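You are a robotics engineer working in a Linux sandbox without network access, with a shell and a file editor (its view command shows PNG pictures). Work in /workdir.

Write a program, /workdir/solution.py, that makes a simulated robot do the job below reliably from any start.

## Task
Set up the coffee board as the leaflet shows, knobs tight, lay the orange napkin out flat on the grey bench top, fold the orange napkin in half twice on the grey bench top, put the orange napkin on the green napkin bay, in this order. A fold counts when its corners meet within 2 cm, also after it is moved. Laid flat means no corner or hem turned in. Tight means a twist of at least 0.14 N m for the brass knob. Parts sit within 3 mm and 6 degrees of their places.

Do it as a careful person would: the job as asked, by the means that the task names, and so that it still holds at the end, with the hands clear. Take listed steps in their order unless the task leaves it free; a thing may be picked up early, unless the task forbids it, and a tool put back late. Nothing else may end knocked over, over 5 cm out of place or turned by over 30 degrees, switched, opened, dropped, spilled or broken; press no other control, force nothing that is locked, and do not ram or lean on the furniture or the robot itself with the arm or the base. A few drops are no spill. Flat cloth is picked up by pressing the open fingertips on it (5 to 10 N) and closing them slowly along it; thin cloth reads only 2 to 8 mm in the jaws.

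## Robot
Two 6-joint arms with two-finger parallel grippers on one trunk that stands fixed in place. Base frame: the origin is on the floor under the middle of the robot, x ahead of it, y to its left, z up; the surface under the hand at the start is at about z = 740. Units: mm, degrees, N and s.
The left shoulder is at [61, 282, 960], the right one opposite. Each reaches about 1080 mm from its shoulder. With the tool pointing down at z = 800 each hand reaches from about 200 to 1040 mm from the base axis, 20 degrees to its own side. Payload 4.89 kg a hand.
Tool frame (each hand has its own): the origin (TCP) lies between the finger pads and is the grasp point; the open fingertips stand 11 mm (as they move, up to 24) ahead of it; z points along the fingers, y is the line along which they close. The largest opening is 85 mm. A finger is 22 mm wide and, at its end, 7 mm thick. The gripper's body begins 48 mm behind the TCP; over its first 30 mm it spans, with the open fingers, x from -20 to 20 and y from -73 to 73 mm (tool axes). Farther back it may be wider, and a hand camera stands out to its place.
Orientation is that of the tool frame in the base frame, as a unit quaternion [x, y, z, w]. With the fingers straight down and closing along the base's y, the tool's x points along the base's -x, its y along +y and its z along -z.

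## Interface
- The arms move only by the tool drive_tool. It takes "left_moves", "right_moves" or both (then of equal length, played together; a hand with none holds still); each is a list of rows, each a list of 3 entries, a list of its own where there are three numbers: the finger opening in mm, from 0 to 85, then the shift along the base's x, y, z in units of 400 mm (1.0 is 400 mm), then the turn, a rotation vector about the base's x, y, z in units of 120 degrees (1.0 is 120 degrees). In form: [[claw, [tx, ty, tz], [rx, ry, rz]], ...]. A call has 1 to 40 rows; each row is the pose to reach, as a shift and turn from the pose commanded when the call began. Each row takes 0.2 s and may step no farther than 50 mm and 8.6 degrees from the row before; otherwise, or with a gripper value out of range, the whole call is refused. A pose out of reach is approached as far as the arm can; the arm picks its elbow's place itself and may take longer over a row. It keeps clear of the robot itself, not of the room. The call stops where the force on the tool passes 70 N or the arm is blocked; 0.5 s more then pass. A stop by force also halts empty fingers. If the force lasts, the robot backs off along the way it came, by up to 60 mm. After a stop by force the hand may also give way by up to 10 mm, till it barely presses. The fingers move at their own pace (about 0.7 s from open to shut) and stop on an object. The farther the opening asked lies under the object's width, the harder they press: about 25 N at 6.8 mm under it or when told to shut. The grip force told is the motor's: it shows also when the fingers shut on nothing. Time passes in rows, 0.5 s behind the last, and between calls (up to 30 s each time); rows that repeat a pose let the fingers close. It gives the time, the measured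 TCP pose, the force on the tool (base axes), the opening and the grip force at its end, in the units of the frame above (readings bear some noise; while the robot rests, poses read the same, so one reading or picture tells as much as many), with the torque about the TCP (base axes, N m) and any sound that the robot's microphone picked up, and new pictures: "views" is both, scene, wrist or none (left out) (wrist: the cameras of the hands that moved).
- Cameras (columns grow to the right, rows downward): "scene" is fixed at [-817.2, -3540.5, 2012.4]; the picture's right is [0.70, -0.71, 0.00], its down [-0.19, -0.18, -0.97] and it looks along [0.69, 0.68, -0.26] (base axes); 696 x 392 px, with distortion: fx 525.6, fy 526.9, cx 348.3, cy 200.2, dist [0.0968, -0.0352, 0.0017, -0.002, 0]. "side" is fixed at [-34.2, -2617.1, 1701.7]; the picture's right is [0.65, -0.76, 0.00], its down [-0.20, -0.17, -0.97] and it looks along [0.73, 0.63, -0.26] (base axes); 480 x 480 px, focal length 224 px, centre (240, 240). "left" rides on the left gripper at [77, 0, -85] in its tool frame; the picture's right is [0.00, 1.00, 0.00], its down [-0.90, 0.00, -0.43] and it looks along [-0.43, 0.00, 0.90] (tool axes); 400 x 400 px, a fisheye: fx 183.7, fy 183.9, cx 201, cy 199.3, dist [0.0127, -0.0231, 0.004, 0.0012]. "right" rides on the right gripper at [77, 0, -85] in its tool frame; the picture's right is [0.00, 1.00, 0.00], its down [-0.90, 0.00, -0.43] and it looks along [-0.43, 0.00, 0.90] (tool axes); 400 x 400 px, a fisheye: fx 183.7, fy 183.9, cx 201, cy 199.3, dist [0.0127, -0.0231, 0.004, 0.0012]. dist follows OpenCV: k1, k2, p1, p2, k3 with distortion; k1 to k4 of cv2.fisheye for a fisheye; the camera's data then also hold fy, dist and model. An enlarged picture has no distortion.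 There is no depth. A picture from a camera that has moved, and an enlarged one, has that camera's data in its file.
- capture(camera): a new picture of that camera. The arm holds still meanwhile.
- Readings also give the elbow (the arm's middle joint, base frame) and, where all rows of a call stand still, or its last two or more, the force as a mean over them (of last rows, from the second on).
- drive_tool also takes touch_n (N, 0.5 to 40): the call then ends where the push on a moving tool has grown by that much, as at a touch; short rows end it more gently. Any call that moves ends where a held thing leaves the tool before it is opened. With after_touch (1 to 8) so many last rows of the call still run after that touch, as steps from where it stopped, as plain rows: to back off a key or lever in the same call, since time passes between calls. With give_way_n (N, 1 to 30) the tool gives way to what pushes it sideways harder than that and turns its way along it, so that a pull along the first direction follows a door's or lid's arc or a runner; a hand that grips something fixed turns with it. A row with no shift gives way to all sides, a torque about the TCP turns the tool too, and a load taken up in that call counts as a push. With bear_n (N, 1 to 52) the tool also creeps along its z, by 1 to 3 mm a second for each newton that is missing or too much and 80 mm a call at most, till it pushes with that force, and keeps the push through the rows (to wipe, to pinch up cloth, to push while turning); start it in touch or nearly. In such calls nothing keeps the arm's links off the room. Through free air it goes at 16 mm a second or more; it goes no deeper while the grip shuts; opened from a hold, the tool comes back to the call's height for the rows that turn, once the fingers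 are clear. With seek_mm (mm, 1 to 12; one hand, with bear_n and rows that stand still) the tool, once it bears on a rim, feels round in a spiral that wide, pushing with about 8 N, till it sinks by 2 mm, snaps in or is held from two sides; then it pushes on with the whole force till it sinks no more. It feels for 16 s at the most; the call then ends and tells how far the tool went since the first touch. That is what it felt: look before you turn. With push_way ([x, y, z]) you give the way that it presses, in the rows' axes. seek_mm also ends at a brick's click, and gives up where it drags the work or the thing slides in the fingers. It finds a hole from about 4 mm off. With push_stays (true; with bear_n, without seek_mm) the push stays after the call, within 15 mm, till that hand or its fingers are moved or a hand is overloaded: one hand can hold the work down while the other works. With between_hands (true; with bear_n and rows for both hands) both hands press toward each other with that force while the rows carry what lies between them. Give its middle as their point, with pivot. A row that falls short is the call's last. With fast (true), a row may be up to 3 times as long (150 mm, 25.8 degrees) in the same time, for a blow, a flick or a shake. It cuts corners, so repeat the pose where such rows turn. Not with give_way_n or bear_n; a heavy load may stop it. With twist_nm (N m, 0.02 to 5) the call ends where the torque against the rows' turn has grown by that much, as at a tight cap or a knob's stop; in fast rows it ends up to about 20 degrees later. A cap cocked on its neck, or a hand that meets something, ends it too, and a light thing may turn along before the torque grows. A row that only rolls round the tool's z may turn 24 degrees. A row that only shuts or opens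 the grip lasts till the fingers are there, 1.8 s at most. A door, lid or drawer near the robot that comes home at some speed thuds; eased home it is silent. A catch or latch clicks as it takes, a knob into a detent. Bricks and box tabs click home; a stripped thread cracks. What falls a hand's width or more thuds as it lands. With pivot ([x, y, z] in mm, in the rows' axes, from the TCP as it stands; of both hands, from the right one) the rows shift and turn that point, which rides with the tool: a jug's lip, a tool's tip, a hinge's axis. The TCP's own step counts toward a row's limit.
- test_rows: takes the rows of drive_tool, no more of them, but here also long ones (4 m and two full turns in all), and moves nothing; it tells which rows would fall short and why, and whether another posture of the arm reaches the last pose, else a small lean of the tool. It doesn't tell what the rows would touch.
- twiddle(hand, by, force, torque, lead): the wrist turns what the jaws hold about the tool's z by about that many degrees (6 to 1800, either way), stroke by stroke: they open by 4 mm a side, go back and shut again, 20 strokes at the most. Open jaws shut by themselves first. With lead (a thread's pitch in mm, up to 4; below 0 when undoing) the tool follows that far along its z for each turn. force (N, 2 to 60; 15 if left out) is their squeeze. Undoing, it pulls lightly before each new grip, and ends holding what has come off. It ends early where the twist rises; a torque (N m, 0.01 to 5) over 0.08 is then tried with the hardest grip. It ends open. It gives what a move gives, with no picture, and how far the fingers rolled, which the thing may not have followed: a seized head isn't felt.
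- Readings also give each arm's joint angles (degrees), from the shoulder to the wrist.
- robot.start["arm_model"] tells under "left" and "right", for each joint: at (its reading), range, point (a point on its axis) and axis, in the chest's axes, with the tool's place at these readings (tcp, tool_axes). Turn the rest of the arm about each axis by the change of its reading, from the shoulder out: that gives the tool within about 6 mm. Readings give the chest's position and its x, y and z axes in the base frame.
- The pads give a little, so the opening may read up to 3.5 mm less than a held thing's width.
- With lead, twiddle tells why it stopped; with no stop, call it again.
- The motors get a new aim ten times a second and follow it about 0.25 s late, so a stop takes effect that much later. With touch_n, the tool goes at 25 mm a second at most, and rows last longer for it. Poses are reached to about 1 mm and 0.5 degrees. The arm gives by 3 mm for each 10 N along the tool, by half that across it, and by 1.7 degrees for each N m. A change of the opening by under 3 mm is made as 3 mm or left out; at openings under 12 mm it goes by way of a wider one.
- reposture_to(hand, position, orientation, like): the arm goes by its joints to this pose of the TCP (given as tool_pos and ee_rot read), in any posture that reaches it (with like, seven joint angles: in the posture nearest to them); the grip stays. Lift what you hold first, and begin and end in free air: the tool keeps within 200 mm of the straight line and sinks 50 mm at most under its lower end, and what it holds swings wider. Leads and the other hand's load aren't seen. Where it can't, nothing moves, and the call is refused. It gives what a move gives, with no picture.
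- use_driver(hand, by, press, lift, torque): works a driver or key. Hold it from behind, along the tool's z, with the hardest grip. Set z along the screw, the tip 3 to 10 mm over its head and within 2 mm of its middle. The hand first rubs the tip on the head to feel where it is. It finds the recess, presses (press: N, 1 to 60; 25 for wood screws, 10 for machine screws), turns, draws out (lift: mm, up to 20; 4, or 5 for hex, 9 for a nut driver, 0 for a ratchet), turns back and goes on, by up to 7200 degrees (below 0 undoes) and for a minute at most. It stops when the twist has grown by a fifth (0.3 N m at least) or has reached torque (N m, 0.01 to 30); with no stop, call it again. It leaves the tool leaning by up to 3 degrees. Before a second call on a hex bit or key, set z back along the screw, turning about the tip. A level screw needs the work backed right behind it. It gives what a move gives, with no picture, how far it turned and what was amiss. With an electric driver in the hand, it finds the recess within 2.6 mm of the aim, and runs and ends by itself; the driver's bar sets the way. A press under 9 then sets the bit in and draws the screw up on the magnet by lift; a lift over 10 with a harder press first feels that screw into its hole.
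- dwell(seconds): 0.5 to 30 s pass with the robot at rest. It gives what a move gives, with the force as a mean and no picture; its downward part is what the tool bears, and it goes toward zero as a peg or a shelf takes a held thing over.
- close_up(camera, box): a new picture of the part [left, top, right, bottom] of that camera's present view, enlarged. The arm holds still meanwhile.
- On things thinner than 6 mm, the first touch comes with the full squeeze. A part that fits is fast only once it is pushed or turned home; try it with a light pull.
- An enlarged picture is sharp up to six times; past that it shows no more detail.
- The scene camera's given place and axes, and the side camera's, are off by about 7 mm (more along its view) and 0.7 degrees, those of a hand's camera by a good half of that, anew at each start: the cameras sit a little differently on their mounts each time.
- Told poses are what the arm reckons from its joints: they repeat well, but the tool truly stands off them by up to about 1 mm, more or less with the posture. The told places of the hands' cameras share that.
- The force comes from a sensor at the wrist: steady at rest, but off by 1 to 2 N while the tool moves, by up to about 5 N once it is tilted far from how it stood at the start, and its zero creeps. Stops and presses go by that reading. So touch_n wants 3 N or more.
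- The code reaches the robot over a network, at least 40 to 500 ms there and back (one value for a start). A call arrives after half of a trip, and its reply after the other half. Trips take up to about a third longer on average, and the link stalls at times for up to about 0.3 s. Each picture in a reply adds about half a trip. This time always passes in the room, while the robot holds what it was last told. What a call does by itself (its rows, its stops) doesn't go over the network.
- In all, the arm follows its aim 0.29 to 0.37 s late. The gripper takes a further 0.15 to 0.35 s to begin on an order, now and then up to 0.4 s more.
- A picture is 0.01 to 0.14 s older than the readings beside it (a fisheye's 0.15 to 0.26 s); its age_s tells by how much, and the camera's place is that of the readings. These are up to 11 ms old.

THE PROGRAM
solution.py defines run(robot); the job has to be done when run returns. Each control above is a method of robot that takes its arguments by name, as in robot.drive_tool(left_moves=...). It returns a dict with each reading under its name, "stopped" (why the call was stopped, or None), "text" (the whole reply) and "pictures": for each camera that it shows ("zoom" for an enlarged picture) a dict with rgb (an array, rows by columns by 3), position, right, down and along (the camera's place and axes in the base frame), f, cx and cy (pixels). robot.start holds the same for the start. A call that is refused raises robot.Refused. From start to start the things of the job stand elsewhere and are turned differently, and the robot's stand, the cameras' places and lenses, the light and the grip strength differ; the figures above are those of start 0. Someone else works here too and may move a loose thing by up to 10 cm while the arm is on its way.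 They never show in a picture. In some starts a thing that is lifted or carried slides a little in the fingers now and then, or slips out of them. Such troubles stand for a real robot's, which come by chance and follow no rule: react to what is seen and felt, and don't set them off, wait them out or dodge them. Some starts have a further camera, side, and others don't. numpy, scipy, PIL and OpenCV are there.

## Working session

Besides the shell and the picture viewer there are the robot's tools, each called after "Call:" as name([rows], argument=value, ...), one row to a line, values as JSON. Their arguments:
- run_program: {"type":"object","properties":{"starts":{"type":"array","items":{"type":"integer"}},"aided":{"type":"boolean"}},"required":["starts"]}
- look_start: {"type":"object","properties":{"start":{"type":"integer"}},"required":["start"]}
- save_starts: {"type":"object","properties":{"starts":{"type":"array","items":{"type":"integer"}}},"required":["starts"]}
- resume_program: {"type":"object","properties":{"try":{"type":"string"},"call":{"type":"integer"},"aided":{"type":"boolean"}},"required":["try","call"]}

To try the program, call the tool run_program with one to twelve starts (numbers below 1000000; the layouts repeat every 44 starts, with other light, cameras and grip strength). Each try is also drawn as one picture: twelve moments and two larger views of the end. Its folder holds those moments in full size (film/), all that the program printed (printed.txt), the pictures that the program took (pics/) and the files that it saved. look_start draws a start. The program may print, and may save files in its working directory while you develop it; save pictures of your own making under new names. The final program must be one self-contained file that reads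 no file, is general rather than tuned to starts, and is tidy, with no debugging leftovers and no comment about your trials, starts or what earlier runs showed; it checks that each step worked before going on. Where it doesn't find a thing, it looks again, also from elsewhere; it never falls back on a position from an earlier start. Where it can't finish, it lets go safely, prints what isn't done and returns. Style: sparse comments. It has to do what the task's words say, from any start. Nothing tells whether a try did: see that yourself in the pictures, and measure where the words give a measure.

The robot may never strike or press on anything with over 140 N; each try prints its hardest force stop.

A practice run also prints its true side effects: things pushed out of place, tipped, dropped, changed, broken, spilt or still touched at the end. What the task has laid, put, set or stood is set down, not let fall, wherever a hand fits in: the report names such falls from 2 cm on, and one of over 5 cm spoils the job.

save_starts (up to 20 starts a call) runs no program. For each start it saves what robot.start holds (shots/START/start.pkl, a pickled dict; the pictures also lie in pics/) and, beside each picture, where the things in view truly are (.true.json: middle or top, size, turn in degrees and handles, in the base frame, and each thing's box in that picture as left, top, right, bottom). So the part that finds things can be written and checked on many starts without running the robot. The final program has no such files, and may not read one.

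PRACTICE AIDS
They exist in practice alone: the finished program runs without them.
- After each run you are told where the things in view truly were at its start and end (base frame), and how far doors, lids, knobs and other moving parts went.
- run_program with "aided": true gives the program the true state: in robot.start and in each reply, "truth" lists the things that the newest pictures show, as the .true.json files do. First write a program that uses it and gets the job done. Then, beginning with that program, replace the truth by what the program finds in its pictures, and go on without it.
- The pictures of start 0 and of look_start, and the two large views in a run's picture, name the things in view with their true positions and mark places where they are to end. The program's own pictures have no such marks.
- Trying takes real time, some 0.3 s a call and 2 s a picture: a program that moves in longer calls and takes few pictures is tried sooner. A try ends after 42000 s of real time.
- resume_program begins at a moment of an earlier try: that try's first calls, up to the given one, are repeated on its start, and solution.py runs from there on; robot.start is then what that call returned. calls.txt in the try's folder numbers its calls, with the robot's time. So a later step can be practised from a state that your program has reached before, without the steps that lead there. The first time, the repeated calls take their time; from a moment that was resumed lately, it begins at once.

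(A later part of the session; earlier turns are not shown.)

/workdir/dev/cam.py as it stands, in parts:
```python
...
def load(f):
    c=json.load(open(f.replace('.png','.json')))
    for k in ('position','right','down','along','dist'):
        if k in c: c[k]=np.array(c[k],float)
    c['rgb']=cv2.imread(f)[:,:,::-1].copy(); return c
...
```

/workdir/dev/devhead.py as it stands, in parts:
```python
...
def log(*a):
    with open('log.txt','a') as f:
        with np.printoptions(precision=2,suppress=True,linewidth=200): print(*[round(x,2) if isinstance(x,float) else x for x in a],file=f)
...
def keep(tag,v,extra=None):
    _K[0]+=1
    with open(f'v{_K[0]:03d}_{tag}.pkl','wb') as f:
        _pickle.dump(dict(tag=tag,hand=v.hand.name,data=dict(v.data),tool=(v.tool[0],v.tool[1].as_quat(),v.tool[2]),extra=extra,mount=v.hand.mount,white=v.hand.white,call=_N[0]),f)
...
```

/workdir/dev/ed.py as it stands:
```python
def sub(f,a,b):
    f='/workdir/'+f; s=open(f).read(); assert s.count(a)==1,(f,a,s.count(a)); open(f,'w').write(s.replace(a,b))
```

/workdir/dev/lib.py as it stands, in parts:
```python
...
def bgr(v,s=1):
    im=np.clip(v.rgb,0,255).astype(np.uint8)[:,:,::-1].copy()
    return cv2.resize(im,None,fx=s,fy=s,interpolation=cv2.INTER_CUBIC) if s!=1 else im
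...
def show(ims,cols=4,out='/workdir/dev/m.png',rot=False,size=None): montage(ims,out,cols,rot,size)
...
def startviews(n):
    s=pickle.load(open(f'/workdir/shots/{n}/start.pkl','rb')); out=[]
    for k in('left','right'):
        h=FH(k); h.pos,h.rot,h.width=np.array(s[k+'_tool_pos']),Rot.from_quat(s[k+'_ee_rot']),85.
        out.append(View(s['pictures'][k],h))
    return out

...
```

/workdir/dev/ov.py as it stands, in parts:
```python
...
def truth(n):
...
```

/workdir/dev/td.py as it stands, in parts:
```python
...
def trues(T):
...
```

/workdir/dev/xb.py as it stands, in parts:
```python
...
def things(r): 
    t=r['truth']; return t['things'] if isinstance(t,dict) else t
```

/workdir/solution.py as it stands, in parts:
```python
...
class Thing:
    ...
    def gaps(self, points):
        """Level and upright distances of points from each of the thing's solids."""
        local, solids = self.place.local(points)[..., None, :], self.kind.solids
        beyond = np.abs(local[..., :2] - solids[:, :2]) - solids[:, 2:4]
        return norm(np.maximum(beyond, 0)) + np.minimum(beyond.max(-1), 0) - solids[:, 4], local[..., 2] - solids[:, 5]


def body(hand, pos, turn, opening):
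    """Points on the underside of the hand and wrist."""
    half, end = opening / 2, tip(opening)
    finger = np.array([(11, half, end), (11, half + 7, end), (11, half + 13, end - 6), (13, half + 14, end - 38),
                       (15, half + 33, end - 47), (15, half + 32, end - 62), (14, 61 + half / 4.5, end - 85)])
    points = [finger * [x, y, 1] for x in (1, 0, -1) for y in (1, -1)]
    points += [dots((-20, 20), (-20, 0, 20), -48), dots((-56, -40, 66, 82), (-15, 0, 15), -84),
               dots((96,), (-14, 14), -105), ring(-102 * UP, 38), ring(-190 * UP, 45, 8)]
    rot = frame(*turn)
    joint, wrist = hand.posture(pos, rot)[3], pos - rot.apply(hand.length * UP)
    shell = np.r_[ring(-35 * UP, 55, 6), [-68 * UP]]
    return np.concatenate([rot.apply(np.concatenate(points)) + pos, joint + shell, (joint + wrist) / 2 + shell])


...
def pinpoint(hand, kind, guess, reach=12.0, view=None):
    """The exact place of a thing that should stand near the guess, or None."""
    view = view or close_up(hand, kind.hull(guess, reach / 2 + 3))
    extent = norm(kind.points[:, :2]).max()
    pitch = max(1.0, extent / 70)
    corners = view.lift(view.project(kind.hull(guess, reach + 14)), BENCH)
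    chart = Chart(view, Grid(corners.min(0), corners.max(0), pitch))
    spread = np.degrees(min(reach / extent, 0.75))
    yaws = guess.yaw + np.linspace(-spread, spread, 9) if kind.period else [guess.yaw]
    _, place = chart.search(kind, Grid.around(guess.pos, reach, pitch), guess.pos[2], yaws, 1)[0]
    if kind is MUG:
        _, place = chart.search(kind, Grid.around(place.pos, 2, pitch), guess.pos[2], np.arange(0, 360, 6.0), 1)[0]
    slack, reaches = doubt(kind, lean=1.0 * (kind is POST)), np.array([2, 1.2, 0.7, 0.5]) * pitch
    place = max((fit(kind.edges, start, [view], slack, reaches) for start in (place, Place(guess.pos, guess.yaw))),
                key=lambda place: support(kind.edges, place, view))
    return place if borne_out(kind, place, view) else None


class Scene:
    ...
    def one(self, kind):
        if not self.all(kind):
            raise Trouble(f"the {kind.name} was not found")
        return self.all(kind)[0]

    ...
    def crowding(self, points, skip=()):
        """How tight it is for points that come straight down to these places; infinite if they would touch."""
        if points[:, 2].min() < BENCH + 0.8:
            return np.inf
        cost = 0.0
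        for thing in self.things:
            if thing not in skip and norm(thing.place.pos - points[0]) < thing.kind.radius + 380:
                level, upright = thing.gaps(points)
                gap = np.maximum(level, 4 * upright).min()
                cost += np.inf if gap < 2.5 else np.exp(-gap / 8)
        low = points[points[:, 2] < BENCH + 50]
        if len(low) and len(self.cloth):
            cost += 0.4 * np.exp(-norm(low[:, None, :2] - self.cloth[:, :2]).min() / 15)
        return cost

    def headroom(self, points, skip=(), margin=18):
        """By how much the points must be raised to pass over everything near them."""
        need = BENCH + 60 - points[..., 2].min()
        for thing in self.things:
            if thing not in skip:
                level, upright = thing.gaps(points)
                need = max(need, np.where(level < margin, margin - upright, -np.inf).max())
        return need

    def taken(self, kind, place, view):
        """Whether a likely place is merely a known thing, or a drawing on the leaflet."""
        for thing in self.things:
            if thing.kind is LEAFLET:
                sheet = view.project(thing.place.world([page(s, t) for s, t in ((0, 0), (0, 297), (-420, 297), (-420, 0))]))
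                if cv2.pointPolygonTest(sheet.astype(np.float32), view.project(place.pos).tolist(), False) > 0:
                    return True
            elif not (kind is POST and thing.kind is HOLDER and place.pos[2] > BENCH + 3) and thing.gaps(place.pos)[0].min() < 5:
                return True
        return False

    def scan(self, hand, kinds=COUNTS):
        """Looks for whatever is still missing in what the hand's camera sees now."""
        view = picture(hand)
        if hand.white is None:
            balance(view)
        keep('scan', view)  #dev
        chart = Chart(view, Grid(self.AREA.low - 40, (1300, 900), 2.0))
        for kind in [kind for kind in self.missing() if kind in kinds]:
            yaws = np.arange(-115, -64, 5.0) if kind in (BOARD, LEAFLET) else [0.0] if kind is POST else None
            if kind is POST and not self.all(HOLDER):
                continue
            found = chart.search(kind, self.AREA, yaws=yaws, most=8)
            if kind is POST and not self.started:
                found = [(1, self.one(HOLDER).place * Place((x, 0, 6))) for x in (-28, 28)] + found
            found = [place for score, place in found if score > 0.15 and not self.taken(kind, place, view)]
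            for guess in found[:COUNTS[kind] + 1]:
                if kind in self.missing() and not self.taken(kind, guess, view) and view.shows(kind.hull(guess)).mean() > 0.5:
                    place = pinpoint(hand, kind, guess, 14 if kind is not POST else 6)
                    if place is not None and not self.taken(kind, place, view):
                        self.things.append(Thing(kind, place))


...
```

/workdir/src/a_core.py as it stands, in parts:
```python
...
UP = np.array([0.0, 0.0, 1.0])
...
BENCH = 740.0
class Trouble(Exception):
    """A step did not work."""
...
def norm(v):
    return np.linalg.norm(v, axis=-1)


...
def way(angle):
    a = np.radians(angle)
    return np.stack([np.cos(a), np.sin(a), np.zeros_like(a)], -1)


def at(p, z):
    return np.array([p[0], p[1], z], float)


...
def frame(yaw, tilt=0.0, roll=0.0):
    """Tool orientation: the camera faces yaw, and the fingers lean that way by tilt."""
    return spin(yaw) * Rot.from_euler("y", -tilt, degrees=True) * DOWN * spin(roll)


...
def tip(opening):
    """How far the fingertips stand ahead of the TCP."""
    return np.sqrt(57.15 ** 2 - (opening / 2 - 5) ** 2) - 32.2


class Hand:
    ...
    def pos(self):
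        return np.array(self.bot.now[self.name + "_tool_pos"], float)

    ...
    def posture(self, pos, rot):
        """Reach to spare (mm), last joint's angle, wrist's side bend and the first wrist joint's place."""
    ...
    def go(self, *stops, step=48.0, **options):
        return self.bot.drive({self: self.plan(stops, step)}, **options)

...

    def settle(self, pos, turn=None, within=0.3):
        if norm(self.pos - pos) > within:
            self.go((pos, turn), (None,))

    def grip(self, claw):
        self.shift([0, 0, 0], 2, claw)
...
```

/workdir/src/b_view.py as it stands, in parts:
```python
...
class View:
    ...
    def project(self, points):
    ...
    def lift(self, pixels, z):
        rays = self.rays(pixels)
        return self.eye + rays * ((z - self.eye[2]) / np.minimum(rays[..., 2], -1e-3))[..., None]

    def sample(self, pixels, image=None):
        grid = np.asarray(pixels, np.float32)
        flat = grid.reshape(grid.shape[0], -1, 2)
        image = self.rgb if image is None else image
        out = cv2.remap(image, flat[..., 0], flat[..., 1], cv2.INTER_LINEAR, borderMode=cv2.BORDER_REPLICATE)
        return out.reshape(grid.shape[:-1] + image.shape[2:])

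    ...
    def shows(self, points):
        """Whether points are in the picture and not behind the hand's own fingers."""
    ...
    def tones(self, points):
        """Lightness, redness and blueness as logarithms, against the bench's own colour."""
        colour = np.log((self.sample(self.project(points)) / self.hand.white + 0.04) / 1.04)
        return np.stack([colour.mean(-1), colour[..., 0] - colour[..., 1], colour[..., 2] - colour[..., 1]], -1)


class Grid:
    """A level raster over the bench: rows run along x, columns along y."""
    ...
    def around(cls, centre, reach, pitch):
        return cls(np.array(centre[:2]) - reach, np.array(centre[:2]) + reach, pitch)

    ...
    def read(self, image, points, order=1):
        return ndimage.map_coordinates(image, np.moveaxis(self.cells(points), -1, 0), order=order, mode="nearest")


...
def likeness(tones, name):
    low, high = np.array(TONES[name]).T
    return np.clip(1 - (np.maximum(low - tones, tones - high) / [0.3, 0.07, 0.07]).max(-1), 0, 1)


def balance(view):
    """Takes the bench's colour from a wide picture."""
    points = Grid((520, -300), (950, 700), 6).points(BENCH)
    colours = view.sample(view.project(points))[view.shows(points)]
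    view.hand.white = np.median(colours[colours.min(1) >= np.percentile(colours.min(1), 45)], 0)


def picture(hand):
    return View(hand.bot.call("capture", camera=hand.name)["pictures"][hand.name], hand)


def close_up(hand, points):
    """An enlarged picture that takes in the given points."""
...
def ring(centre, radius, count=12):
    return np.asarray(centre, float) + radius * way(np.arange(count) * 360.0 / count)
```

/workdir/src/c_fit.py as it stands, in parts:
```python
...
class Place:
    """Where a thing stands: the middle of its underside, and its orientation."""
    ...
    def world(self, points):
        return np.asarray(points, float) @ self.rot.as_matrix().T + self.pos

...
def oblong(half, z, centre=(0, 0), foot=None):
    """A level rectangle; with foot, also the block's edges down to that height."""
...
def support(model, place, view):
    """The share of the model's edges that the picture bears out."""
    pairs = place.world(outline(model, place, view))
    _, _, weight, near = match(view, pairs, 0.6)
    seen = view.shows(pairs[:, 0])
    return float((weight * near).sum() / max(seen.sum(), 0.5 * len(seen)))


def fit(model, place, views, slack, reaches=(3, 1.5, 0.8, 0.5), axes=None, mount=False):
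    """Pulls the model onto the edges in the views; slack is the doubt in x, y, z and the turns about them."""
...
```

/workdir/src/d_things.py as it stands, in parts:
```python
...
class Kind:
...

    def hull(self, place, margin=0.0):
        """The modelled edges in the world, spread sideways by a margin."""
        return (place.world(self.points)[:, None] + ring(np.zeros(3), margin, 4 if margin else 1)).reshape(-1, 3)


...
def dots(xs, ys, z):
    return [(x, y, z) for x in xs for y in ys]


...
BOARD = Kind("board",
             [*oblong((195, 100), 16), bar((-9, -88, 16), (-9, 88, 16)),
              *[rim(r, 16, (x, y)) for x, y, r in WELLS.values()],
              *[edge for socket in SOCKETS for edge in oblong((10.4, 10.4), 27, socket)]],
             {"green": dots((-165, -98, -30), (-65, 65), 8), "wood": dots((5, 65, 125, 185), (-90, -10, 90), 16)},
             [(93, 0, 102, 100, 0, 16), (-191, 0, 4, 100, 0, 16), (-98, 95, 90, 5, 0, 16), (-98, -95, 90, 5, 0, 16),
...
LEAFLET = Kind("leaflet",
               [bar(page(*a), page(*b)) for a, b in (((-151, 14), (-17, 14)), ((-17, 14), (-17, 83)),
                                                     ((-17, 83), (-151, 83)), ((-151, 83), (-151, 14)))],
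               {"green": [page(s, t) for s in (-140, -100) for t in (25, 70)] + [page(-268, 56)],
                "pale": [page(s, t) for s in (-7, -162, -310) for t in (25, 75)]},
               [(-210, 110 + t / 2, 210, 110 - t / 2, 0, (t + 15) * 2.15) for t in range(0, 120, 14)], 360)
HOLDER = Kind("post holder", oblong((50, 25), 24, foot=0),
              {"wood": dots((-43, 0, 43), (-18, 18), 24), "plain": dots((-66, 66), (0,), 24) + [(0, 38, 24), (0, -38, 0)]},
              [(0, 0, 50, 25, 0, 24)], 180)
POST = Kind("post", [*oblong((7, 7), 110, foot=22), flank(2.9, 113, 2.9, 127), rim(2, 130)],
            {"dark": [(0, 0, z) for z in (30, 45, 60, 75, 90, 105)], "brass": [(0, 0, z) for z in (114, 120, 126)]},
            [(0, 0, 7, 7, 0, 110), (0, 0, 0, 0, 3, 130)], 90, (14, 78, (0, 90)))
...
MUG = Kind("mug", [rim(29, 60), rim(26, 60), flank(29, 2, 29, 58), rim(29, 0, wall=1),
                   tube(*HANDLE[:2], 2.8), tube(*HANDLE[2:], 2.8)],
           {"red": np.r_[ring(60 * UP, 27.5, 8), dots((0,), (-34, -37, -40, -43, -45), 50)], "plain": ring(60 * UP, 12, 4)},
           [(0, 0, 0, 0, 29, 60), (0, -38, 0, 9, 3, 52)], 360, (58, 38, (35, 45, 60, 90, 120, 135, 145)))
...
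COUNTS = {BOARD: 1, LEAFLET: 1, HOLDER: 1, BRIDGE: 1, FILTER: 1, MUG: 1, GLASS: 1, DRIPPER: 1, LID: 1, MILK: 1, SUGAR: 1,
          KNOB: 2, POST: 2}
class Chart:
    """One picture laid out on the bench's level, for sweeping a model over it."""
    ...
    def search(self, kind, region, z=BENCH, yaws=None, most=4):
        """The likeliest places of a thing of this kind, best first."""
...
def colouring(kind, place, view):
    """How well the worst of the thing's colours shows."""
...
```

View /workdir/dev/m.png

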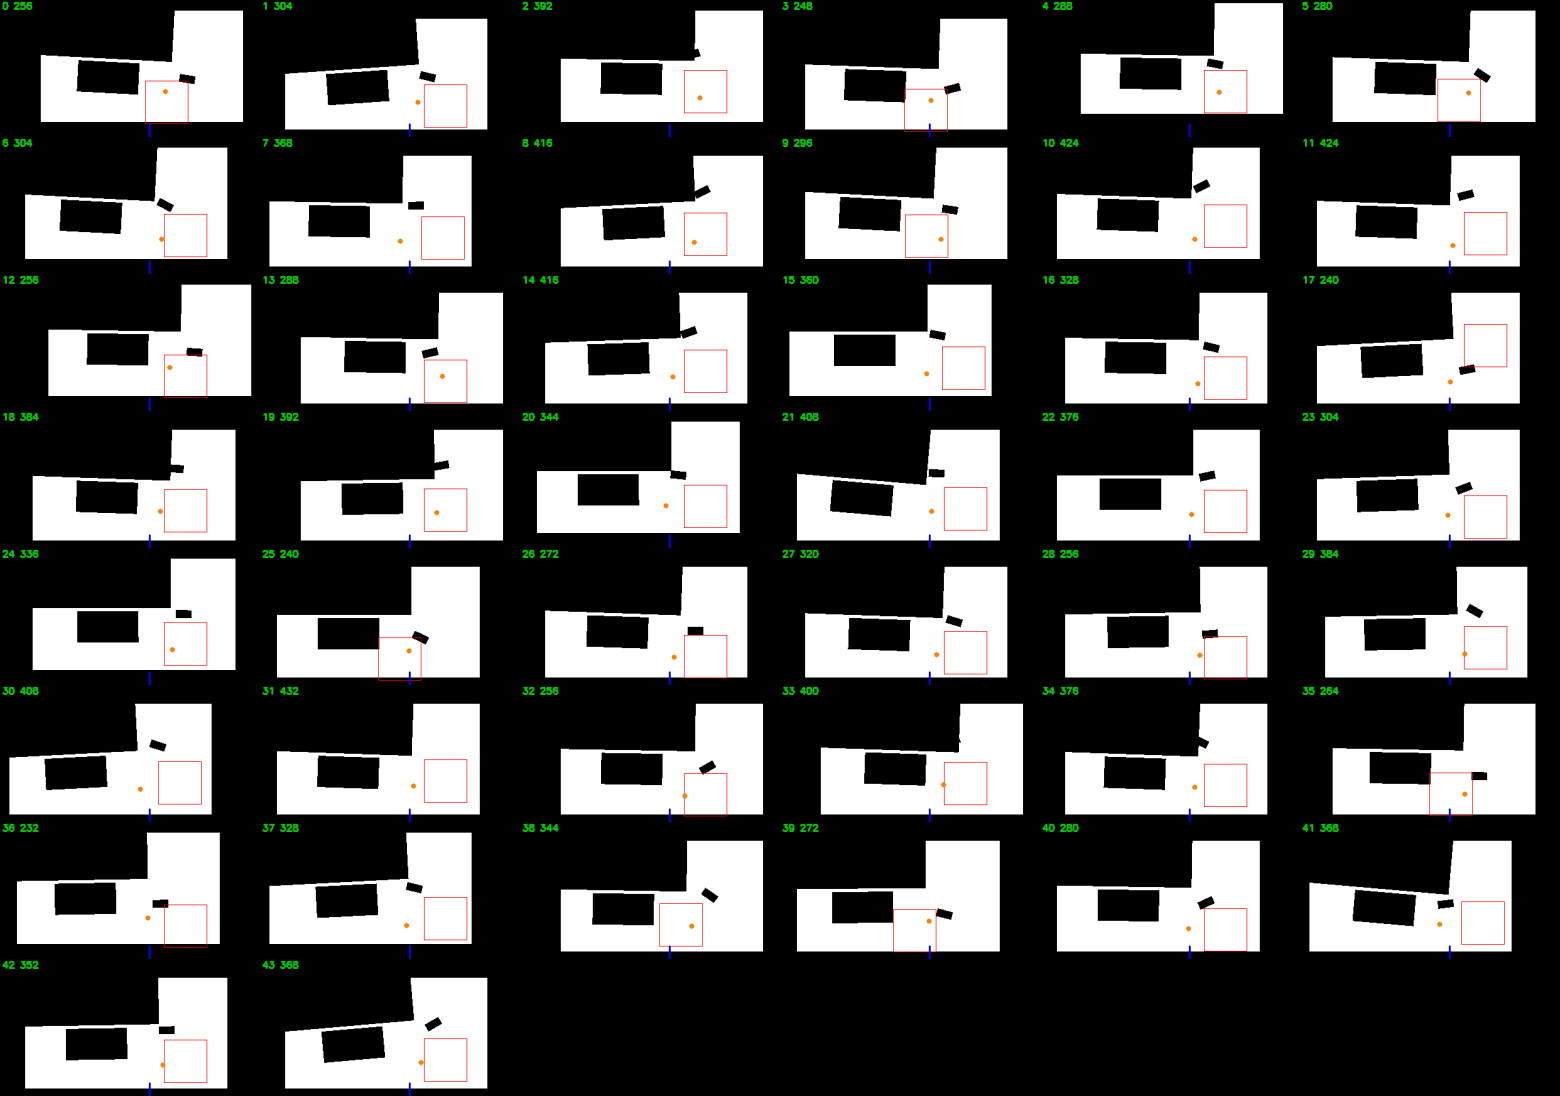

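```bash
cd /workdir; grep -i 'left.joint' runs/015_start3/log.txt | head -6; python3 - <<'E'
import pickle
s=pickle.load(open('/workdir/shots/0/start.pkl','rb')); print(s['arm_model']['left']['range']); print([k for k in s])
E
grep -h 'STOP' runs/01[0-4]*/trace.txt | grep -o 'STOP:.*' | sed 's/row [0-9]*//; s/\[.*//' | cut -c1-170 | sort | uniq -c | sort -rn | head; cat dev/cl.py
```

```text
left_joint angles: [-2.5, 33.4, 0.0, 82.6, 116.1, 89.1, -149.6]
left_joint angles: [-2.4, 33.9, 0.0, 82.1, 115.6, 89.4, -149.9]
left_joint angles: [-2.4, 33.9, 0.0, 82.1, 115.6, 89.4, -31.1]
left_joint angles: [7.4, 36.3, 0.0, 78.4, 115.4, 90.2, -150.2]
left_joint angles: [7.3, 36.4, 0.0, 78.6, 115.8, 89.7, -150.1]
left_joint angles: [7.3, 36.3, 0.0, 79.0, 116.3, 89.8, 1.4]
[[-170.0, 170.0], [-95.0, 112.0], [0.0, 0.0], [2.0, 164.0], [-66.0, 273.0], [-170.0, 170.0], [-175.0, 175.0]]
['stopped', 'text', 'time', 'left_tool_pos', 'left_ee_rot', 'left_contact_force', 'left_ft_torque', 'left_gripper_width', 'left_grasp_force', 'left_joint angles', 'left_elbow', 'right_tool_pos', 'right_ee_rot', 'right_contact_force', 'right_ft_torque', 'right_gripper_width', 'right_grasp_force', 'right_joint angles', 'right_elbow', 'chest position', 'chest axes', 'pictures', 'arm_model']
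      2 STOP:stopped in  (right hand): the force on the tool changed by as much as was asked; the commanded pose now lies on the row's line, as far along as the tool got 
def nap(b,tag=''):
    t=true(b,'orange napkin')[0]; C=np.array(t['own_corners'])
    if tag: log(tag,'t',b.now['time'],C.astype(int).tolist(),'open',t['lies_open'],'top',t['top_z'],{k:v for k,v in t.items() if k not in('name','centre','corners','top_z','own_corners','lies_open','box')} or '')
    return C
SH=[0]
def shot(b,h,c,tag,reach=190,z=1000):
    o=h.other
    b.together(*[[(at(k.pos,max(k.pos[2],850)),),((at(c,z)+[50,0,0]) if k is h else [600,c[1]+o.side*260,900],(0,0))] for k in b.hands])
    v=close_up(h,ring(at(c,740),reach)); g=Grid.around(c,200,1.0)
    im=v.sample(v.project(g.points(741)))[::-1,::-1,::-1].astype(np.uint8).copy()
    if not true(b,'orange napkin'): picture(h)
    C=nap(b,tag)
    for i,p in enumerate(C):
        q=400-g.cells(v.lift(v.project(p),741))[::-1]; q=tuple(int(x) for x in q); cv2.circle(im,q,2,(255,0,0),-1); cv2.putText(im,f'{i}:{int(p[2]-740)}',q,0,.5,(255,0,0))
    cv2.putText(im,tag,(2,18),0,.65,(0,0,0),2); SH[0]+=1; cv2.imwrite(f's{SH[0]:02d}.png',im); return C
def pinch(b,jobs,op=36,f=7):
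    st={h:[(at(h.pos,max(h.pos[2],830)),None,op),(at(p,830),(y,0)),(at(p,766),)] for h,(p,y) in jobs.items()}
    if len(st)==2: b.together(st[b.left],st[b.right])
    else: b.drive({h:h.plan(s) for h,s in st.items()})
    ws=[op,op,op]+list(np.arange(op-7,0,-7.0))+[0,0]
    b.call('drive_tool',**{h.name+'_moves':[[float(w),[0,0,0],[0,0,0]] for w in ws] for h in jobs},bear_n=f)
    for h in jobs: h.claw=0
    w0=[h.width for h in jobs]
    b.drive({h:h.plan([(h.pos+[0,0,30],)],step=15) for h in jobs})
    log('  pinch',w0,[h.width for h in jobs])
    return all(h.width>0.7 for h in jobs)
def release(b,hs,op=30,mode='hover'):
    if mode=='press':
        ws=[0,0,0]+list(np.arange(8,op+1,7.0))+[op]
        b.call('drive_tool',**{h.name+'_moves':[[float(w),[0,0,0],[0,0,0]] for w in ws] for h in hs},bear_n=4)
        for h in hs: h.claw=op
    b.drive({h:h.plan([(None,None,op),(None,),(h.pos+[0,0,30],),(h.pos+[0,0,78],)]) for h in hs})
def lay(b,X,yc,W,yaws,zend=770):
    def both(pts,step=40,**k):
        r=b.together([([x,yc+W,z],(yaws[0],0)) for x,z in pts],[([x,yc-W,z],(yaws[1],0)) for x,z in pts],step=step,**k)
        if r['stopped']: log('  STOP',r['stopped'][:70])
        return not r['stopped']
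    return both([(X-25,1040)]) and both([(X-25,980),(X+20,950),(X+200,800),(X+235,zend+8),(X+275,zend)],step=35,views='wrist')
def prefix(b):
    L,R=b.hands
    X=true(b,'grey bench top')[0]['top'][0]-355; yc=true(b,'coffee board')[0]['centre'][1]-195-190
    C=nap(b,'init'); b.drive({L:L.plan([([600,yc+300,900],)])})
    for k in range(3):
        d=unit(at(C[2]-C[1],0)); p=C[1]+d*(18+5*k)
        if pinch(b,{R:(p,wrap(heading(d),180))},op=30):
            if not R.go((at(p,800)+[-10,-170,0],),step=40,views='wrist')['stopped']: break
        picture(R); C=nap(b,'retry')
    for k in range(3):
        C=nap(b); d=unit(at(C[3]-C[0],0)); p=C[0]+d*(25+5*k)
        if pinch(b,{L:(p,wrap(heading(d),180))},op=36): break
        picture(L)
    lay(b,X,yc,112,(45,-45)); release(b,[L,R])
    c=np.array([X+150,yc,740]); return X,yc,c,shot(b,R,c,'prefix')
def ends(C):
    o=np.argsort(-C[:,0]); far=C[o[:2]]; near=C[o[2:]]; return far[np.argsort(-far[:,1])],near[np.argsort(-near[:,1])]
```

```bash
cd /workdir; python3 - <<'E'
exec(open('/workdir/dev/ed.py').read())
sub('src/d_things.py','oblong((7, 7), 110, foot=22)','oblong((7, 7), 110, foot=0)')
sub('src/d_things.py','''
    def hull(self, place, margin=0.0):''','''        corners = way(np.arange(22.5, 360, 45))[:, :2]
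        self.shell = np.array([at(solid[:2] + np.sign(c) * solid[2:4] + 1.08 * solid[4] * c, z)
                               for solid in self.solids for c in corners for z in (0, solid[5])])

    def hull(self, place, margin=0.0):''')
sub('src/b_view.py','''    "blue":''','''    "orange": ((-2.4, 0.2), (0.42, 1.3), (-1.0, -0.22)),
    "blue":''')
sub('src/a_core.py','''    def settle(self, pos, turn=None, within=0.3):
        if norm(self.pos - pos) > within:
            self.go((pos, turn), (None,))

''','')
E
cat > src/e_scene.py <<'E'
# ---------------------------------------------------------------- what stands where

class Thing:
    """A thing in its place; seat is its place on the board once it is fitted, held its place in the hand."""

    def __init__(self, kind, place):
        self.kind, self.place, self.seat, self.held = kind, place, None, None

    def gaps(self, points):
        """Level and upright distances of points from each of the thing's solids."""
        local, solids = self.place.local(points)[..., None, :], self.kind.solids
        beyond = np.abs(local[..., :2] - solids[:, :2]) - solids[:, 2:4]
        return norm(np.maximum(beyond, 0)) + np.minimum(beyond.max(-1), 0) - solids[:, 4], local[..., 2] - solids[:, 5]

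    def silhouette(self, view):
        return cv2.convexHull(np.clip(view.project(self.place.world(self.kind.shell)), -4000, 4000).astype(np.int32))


def body(hand, pos, turn, opening):
    """Points on the underside of the hand and wrist."""
    half, end = opening / 2, tip(opening)
    finger = np.array([(11, half, end), (11, half + 7, end), (11, half + 13, end - 6), (13, half + 14, end - 38),
                       (15, half + 33, end - 47), (15, half + 32, end - 62), (14, 61 + half / 4.5, end - 85)])
    points = [finger * [x, y, 1] for x in (1, 0, -1) for y in (1, -1)]
    points += [dots((-20, 20), (-20, 0, 20), -48), dots((-56, -40, 66, 82), (-15, 0, 15), -84),
               dots((96,), (-14, 14), -105), ring(-102 * UP, 38), ring(-190 * UP, 45, 8)]
    rot = frame(*turn)
    joint, wrist = hand.posture(pos, rot)[3], pos - rot.apply(hand.length * UP)
    shell = np.r_[ring(-35 * UP, 55, 6), [-68 * UP]]
    return np.concatenate([rot.apply(np.concatenate(points)) + pos, joint + shell, (joint + wrist) / 2 + shell])


def doubt(kind, shift=2.0, turn=3.0, rise=0.0, lean=0.0):
    return [shift, shift, rise, lean, lean, turn if kind.period else 0]


def borne_out(kind, place, view, expected):
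    """Whether the picture shows the thing there; colours fade in the hand's shadow, so edges do for a known one."""
    edges, colours = support(kind.edges, place, view), colouring(kind, place, view)
    log('   check', kind.name, place.pos, round(place.yaw, 1), edges, colours)  #dev
    keep(kind.name.replace(' ', '_'), view, (place.pos, place.rot.as_quat()))  #dev
    if kind is LEAFLET:
        return colours > 0.75
    if kind is POST or expected and edges > 0.6:
        return edges > 0.68 or kind is not POST
    return min(edges, colours) > 0.4 and edges + colours > 1.1


def pinpoint(hand, kind, guess, reach, expected=False, view=None):
    """The exact place of a thing that should stand near the guess, or None."""
    view = view or close_up(hand, kind.hull(guess, reach / 2 + 3))
    extent = norm(kind.points[:, :2]).max()
    pitch = max(1.0, extent / 70)
    corners = view.lift(view.project(kind.hull(guess, reach + 14)), BENCH)
    corners = np.clip(corners, guess.pos - 500, guess.pos + 500)
    chart = Chart(view, Grid(corners.min(0), corners.max(0), pitch))
    spread = np.degrees(min(reach / extent, 0.75))
    yaws = guess.yaw + np.linspace(-spread, spread, 9) if kind.period else [guess.yaw]
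    _, place = chart.search(kind, Grid.around(guess.pos, reach, pitch), guess.pos[2], yaws, 1)[0]
    if kind is MUG:
        _, place = chart.search(kind, Grid.around(place.pos, 2, pitch), guess.pos[2], np.arange(0, 360, 6.0), 1)[0]
    slack, reaches = doubt(kind, lean=1.0 * (kind is POST)), np.array([2, 1.2, 0.7, 0.5]) * pitch
    place = max((fit(kind.edges, start, [view], slack, reaches) for start in (place, Place(guess.pos, guess.yaw))),
                key=lambda place: support(kind.edges, place, view))
    return place if borne_out(kind, place, view, expected) else None


class Scene:
    AREA = Grid((400, -480), (1120, 880), 3.0)

    def __init__(self, bot):
        self.bot, self.things, self.cloth, self.front = bot, [], np.zeros((0, 3)), None

    def all(self, kind):
        return [thing for thing in self.things if thing.kind is kind]

    def one(self, kind):
        if not self.all(kind):
            raise Trouble(f"the {kind.name} was not found")
        return self.all(kind)[0]

    def missing(self):
        return [kind for kind, count in COUNTS.items() if len(self.all(kind)) < count]

    def room(self, spots, skip=()):
        """Level distance of bench spots from the nearest thing, the napkin and the front edge."""
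        gaps = [thing.gaps(spots)[0].min(-1) for thing in self.things if thing not in skip]
        if len(self.cloth):
            gaps.append(norm(spots[..., None, :2] - self.cloth[:, :2]).min(-1) - 12)
        return np.min(gaps + [spots[..., 0] - self.front - 25], 0)

    def crowding(self, points, skip=()):
        """How tight it is for points that come straight down to these places; infinite if they would touch."""
        if points[:, 2].min() < BENCH + 0.8:
            return np.inf
        cost = 0.0
        for thing in self.things:
            if thing not in skip and norm(thing.place.pos - points[0]) < thing.kind.radius + 380:
                level, upright = thing.gaps(points)
                gap = np.maximum(level, 4 * upright).min()
                cost += np.inf if gap < 2.5 else np.exp(-gap / 8)
        low = points[points[:, 2] < BENCH + 50]
        if len(low) and len(self.cloth):
            cost += 0.4 * np.exp(-norm(low[:, None, :2] - self.cloth[:, :2]).min() / 15)
        return cost

    def headroom(self, points, skip=(), margin=18):
        """By how much the points must be raised to pass over everything near them."""
        need = BENCH + 75 - points[..., 2].min()
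        for thing in self.things:
            if thing not in skip:
                level, upright = thing.gaps(points)
                need = max(need, np.where(level < margin, margin - upright, -np.inf).max())
        return need

    def open_to(self, view, points, skip=()):
        """Which points the picture shows, with no known thing before or behind them."""
        hidden = np.zeros(view.rgb.shape[:2], np.uint8)
        for thing in self.things:
            if thing not in skip:
                cv2.fillConvexPoly(hidden, thing.silhouette(view), 255)
        return view.shows(points) & (view.sample(view.project(points), cv2.dilate(hidden, np.ones((5, 5)))) == 0)

    def note_cloth(self, view):
        """Brings what is known of the napkin's place up to date."""
        grid = Grid(self.AREA.low - 40, (1000, 700), 4.0)
        points = grid.points(BENCH + 4)
        orange = self.open_to(view, points) & (likeness(view.tones(points), "orange") > 0.5)
        labels, _ = ndimage.label(ndimage.binary_opening(orange, iterations=2))
        areas = np.bincount(labels[labels > 0], minlength=1) * grid.pitch ** 2
        kept = self.cloth[~self.open_to(view, self.cloth)] if len(self.cloth) else self.cloth
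        self.cloth = np.r_[kept, points[::3, ::3][(areas[labels] > 3000)[::3, ::3]]]

    def note_front(self, view):
        """Finds the bench's front edge: the first long straight edge on the way to the robot."""
        xs, ys = np.arange(380.0, 580, 2), np.arange(-200.0, 200, 8) + view.eye[1]
        best = []
        for slope in np.linspace(-0.08, 0.08, 9):
            points = np.stack(np.broadcast_arrays(xs[:, None] + slope * (ys - ys.mean()), ys, BENCH), -1)
            step = norm(ndimage.gaussian_filter1d(view.tones(points), 1.0, axis=0, order=1))
            sharp = step - ndimage.median_filter(step, (11, 1)) > 0.012
            best.append((sharp & view.shows(points)).sum(1) / np.maximum(view.shows(points).sum(1), 25))
        share = np.max(best, 0)
        lines = xs[share > 0.75]
        if len(lines):
            self.front = lines[lines > lines.max() - 10].mean()

    def taken(self, kind, place, view):
        """Whether a likely place is merely a known thing, or a drawing on the leaflet."""
        for thing in self.things:
            if thing.kind is LEAFLET:
                if cv2.pointPolygonTest(thing.silhouette(view), view.project(place.pos).tolist(), False) > 0:
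                    return True
            elif thing.gaps(place.pos)[0].min() < 5 and not (thing.kind is HOLDER and place.pos[2] > BENCH + 3):
                return True
        return False

    def scan(self, hand, kinds=COUNTS):
        """Looks for whatever is still missing in what the hand's camera sees now."""
        view = picture(hand)
        if hand.white is None:
            balance(view)
        keep('scan', view)  #dev
        chart = Chart(view, Grid(self.AREA.low - 40, (1300, 930), 2.0))
        for kind in [kind for kind in self.missing() if kind in kinds]:
            yaws = np.arange(-115, -64, 5.0) if kind in (BOARD, LEAFLET) else [0.0] if kind is POST else None
            found = chart.search(kind, self.AREA, yaws=yaws, most=8)
            if kind is POST:
                found = [(1, holder.place * Place((x, 0, 6))) for holder in self.all(HOLDER) for x in (-28, 28)] + found
            found = [place for score, place in found if score > 0.15 and not self.taken(kind, place, view)]
            for guess in found[:COUNTS[kind] + 1 + 2 * (kind is POST)]:
                if kind in self.missing() and not self.taken(kind, guess, view) and view.shows(kind.hull(guess)).mean() > 0.6:
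                    place = pinpoint(hand, kind, guess, 6 if guess.pos[2] > BENCH else 14)
                    if place is not None and not self.taken(kind, place, view):
                        self.things.append(Thing(kind, place))
        self.note_cloth(view)


E
python3 - <<'E'
exec(open('/workdir/dev/ed.py').read())
sub('src/e_scene.py','''    if kind is POST or expected and edges > 0.6:
        return edges > 0.68 or kind is not POST
    return min(edges, colours) > 0.4 and edges + colours > 1.1''','''    if kind is POST:
        return edges > 0.66
    return expected and edges > 0.6 or min(edges, colours) > 0.4 and edges + colours > 1.1''')
E
cat > dev/t2.py <<'E'
exec(open('/workdir/dev/td.py').read().split("if __name__")[0])
ims=[];errs=[]
for n in range(0,46):
    T=truth(n); TT=trues(T); nm={t['name']:t for t in T}
    sc=Scene(None); sc.things=[Thing(k,p) for k,ps in TT.items() for p in ps]
    e=[]
    for v in startviews(n):
        balance(v); sc.front=None; sc.note_front(v); e.append(None if sc.front is None else round(sc.front-nm['grey bench top']['top'][0]+355))
    sc.cloth=np.zeros((0,3)); sc.note_cloth(v)
    errs.append(e)
    if n%3==0:
        im=bgr(v)
        if len(sc.cloth):
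          for p in v.project(sc.cloth): cv2.circle(im,tuple(p.astype(int).tolist()),1,(255,0,0),-1)
        ims.append(im[:260])
print(errs); show(ims,4)
E
python3 dev/t2.py
```

```text
[[-3, -11], [3, -7], [-10, -5], [-2, -10], [-7, -4], [0, None], [-2, -7], [-1, 0], [-11, -10], [-9, -8], [1, -1], [-1, 1], [-8, -3], [-4, -4], [-2, -4], [-5, -9], [2, -8], [-1, -10], [1, 0], [-4, -7], [0, -3], [-9, -12], [2, -6], [-2, -9], [-5, -9], [-7, 0], [2, -7], [-1, -11], [1, -6], [-2, -1], [1, -1], [None, -6], [-3, 3], [0, -6], [-8, -2], [1, -10], [None, -6], [None, -10], [-1, -2], [-4, -10], [-4, 0], [0, -7], [-3, -4], [-5, -10], [-5, -2], [0, 0]]
```

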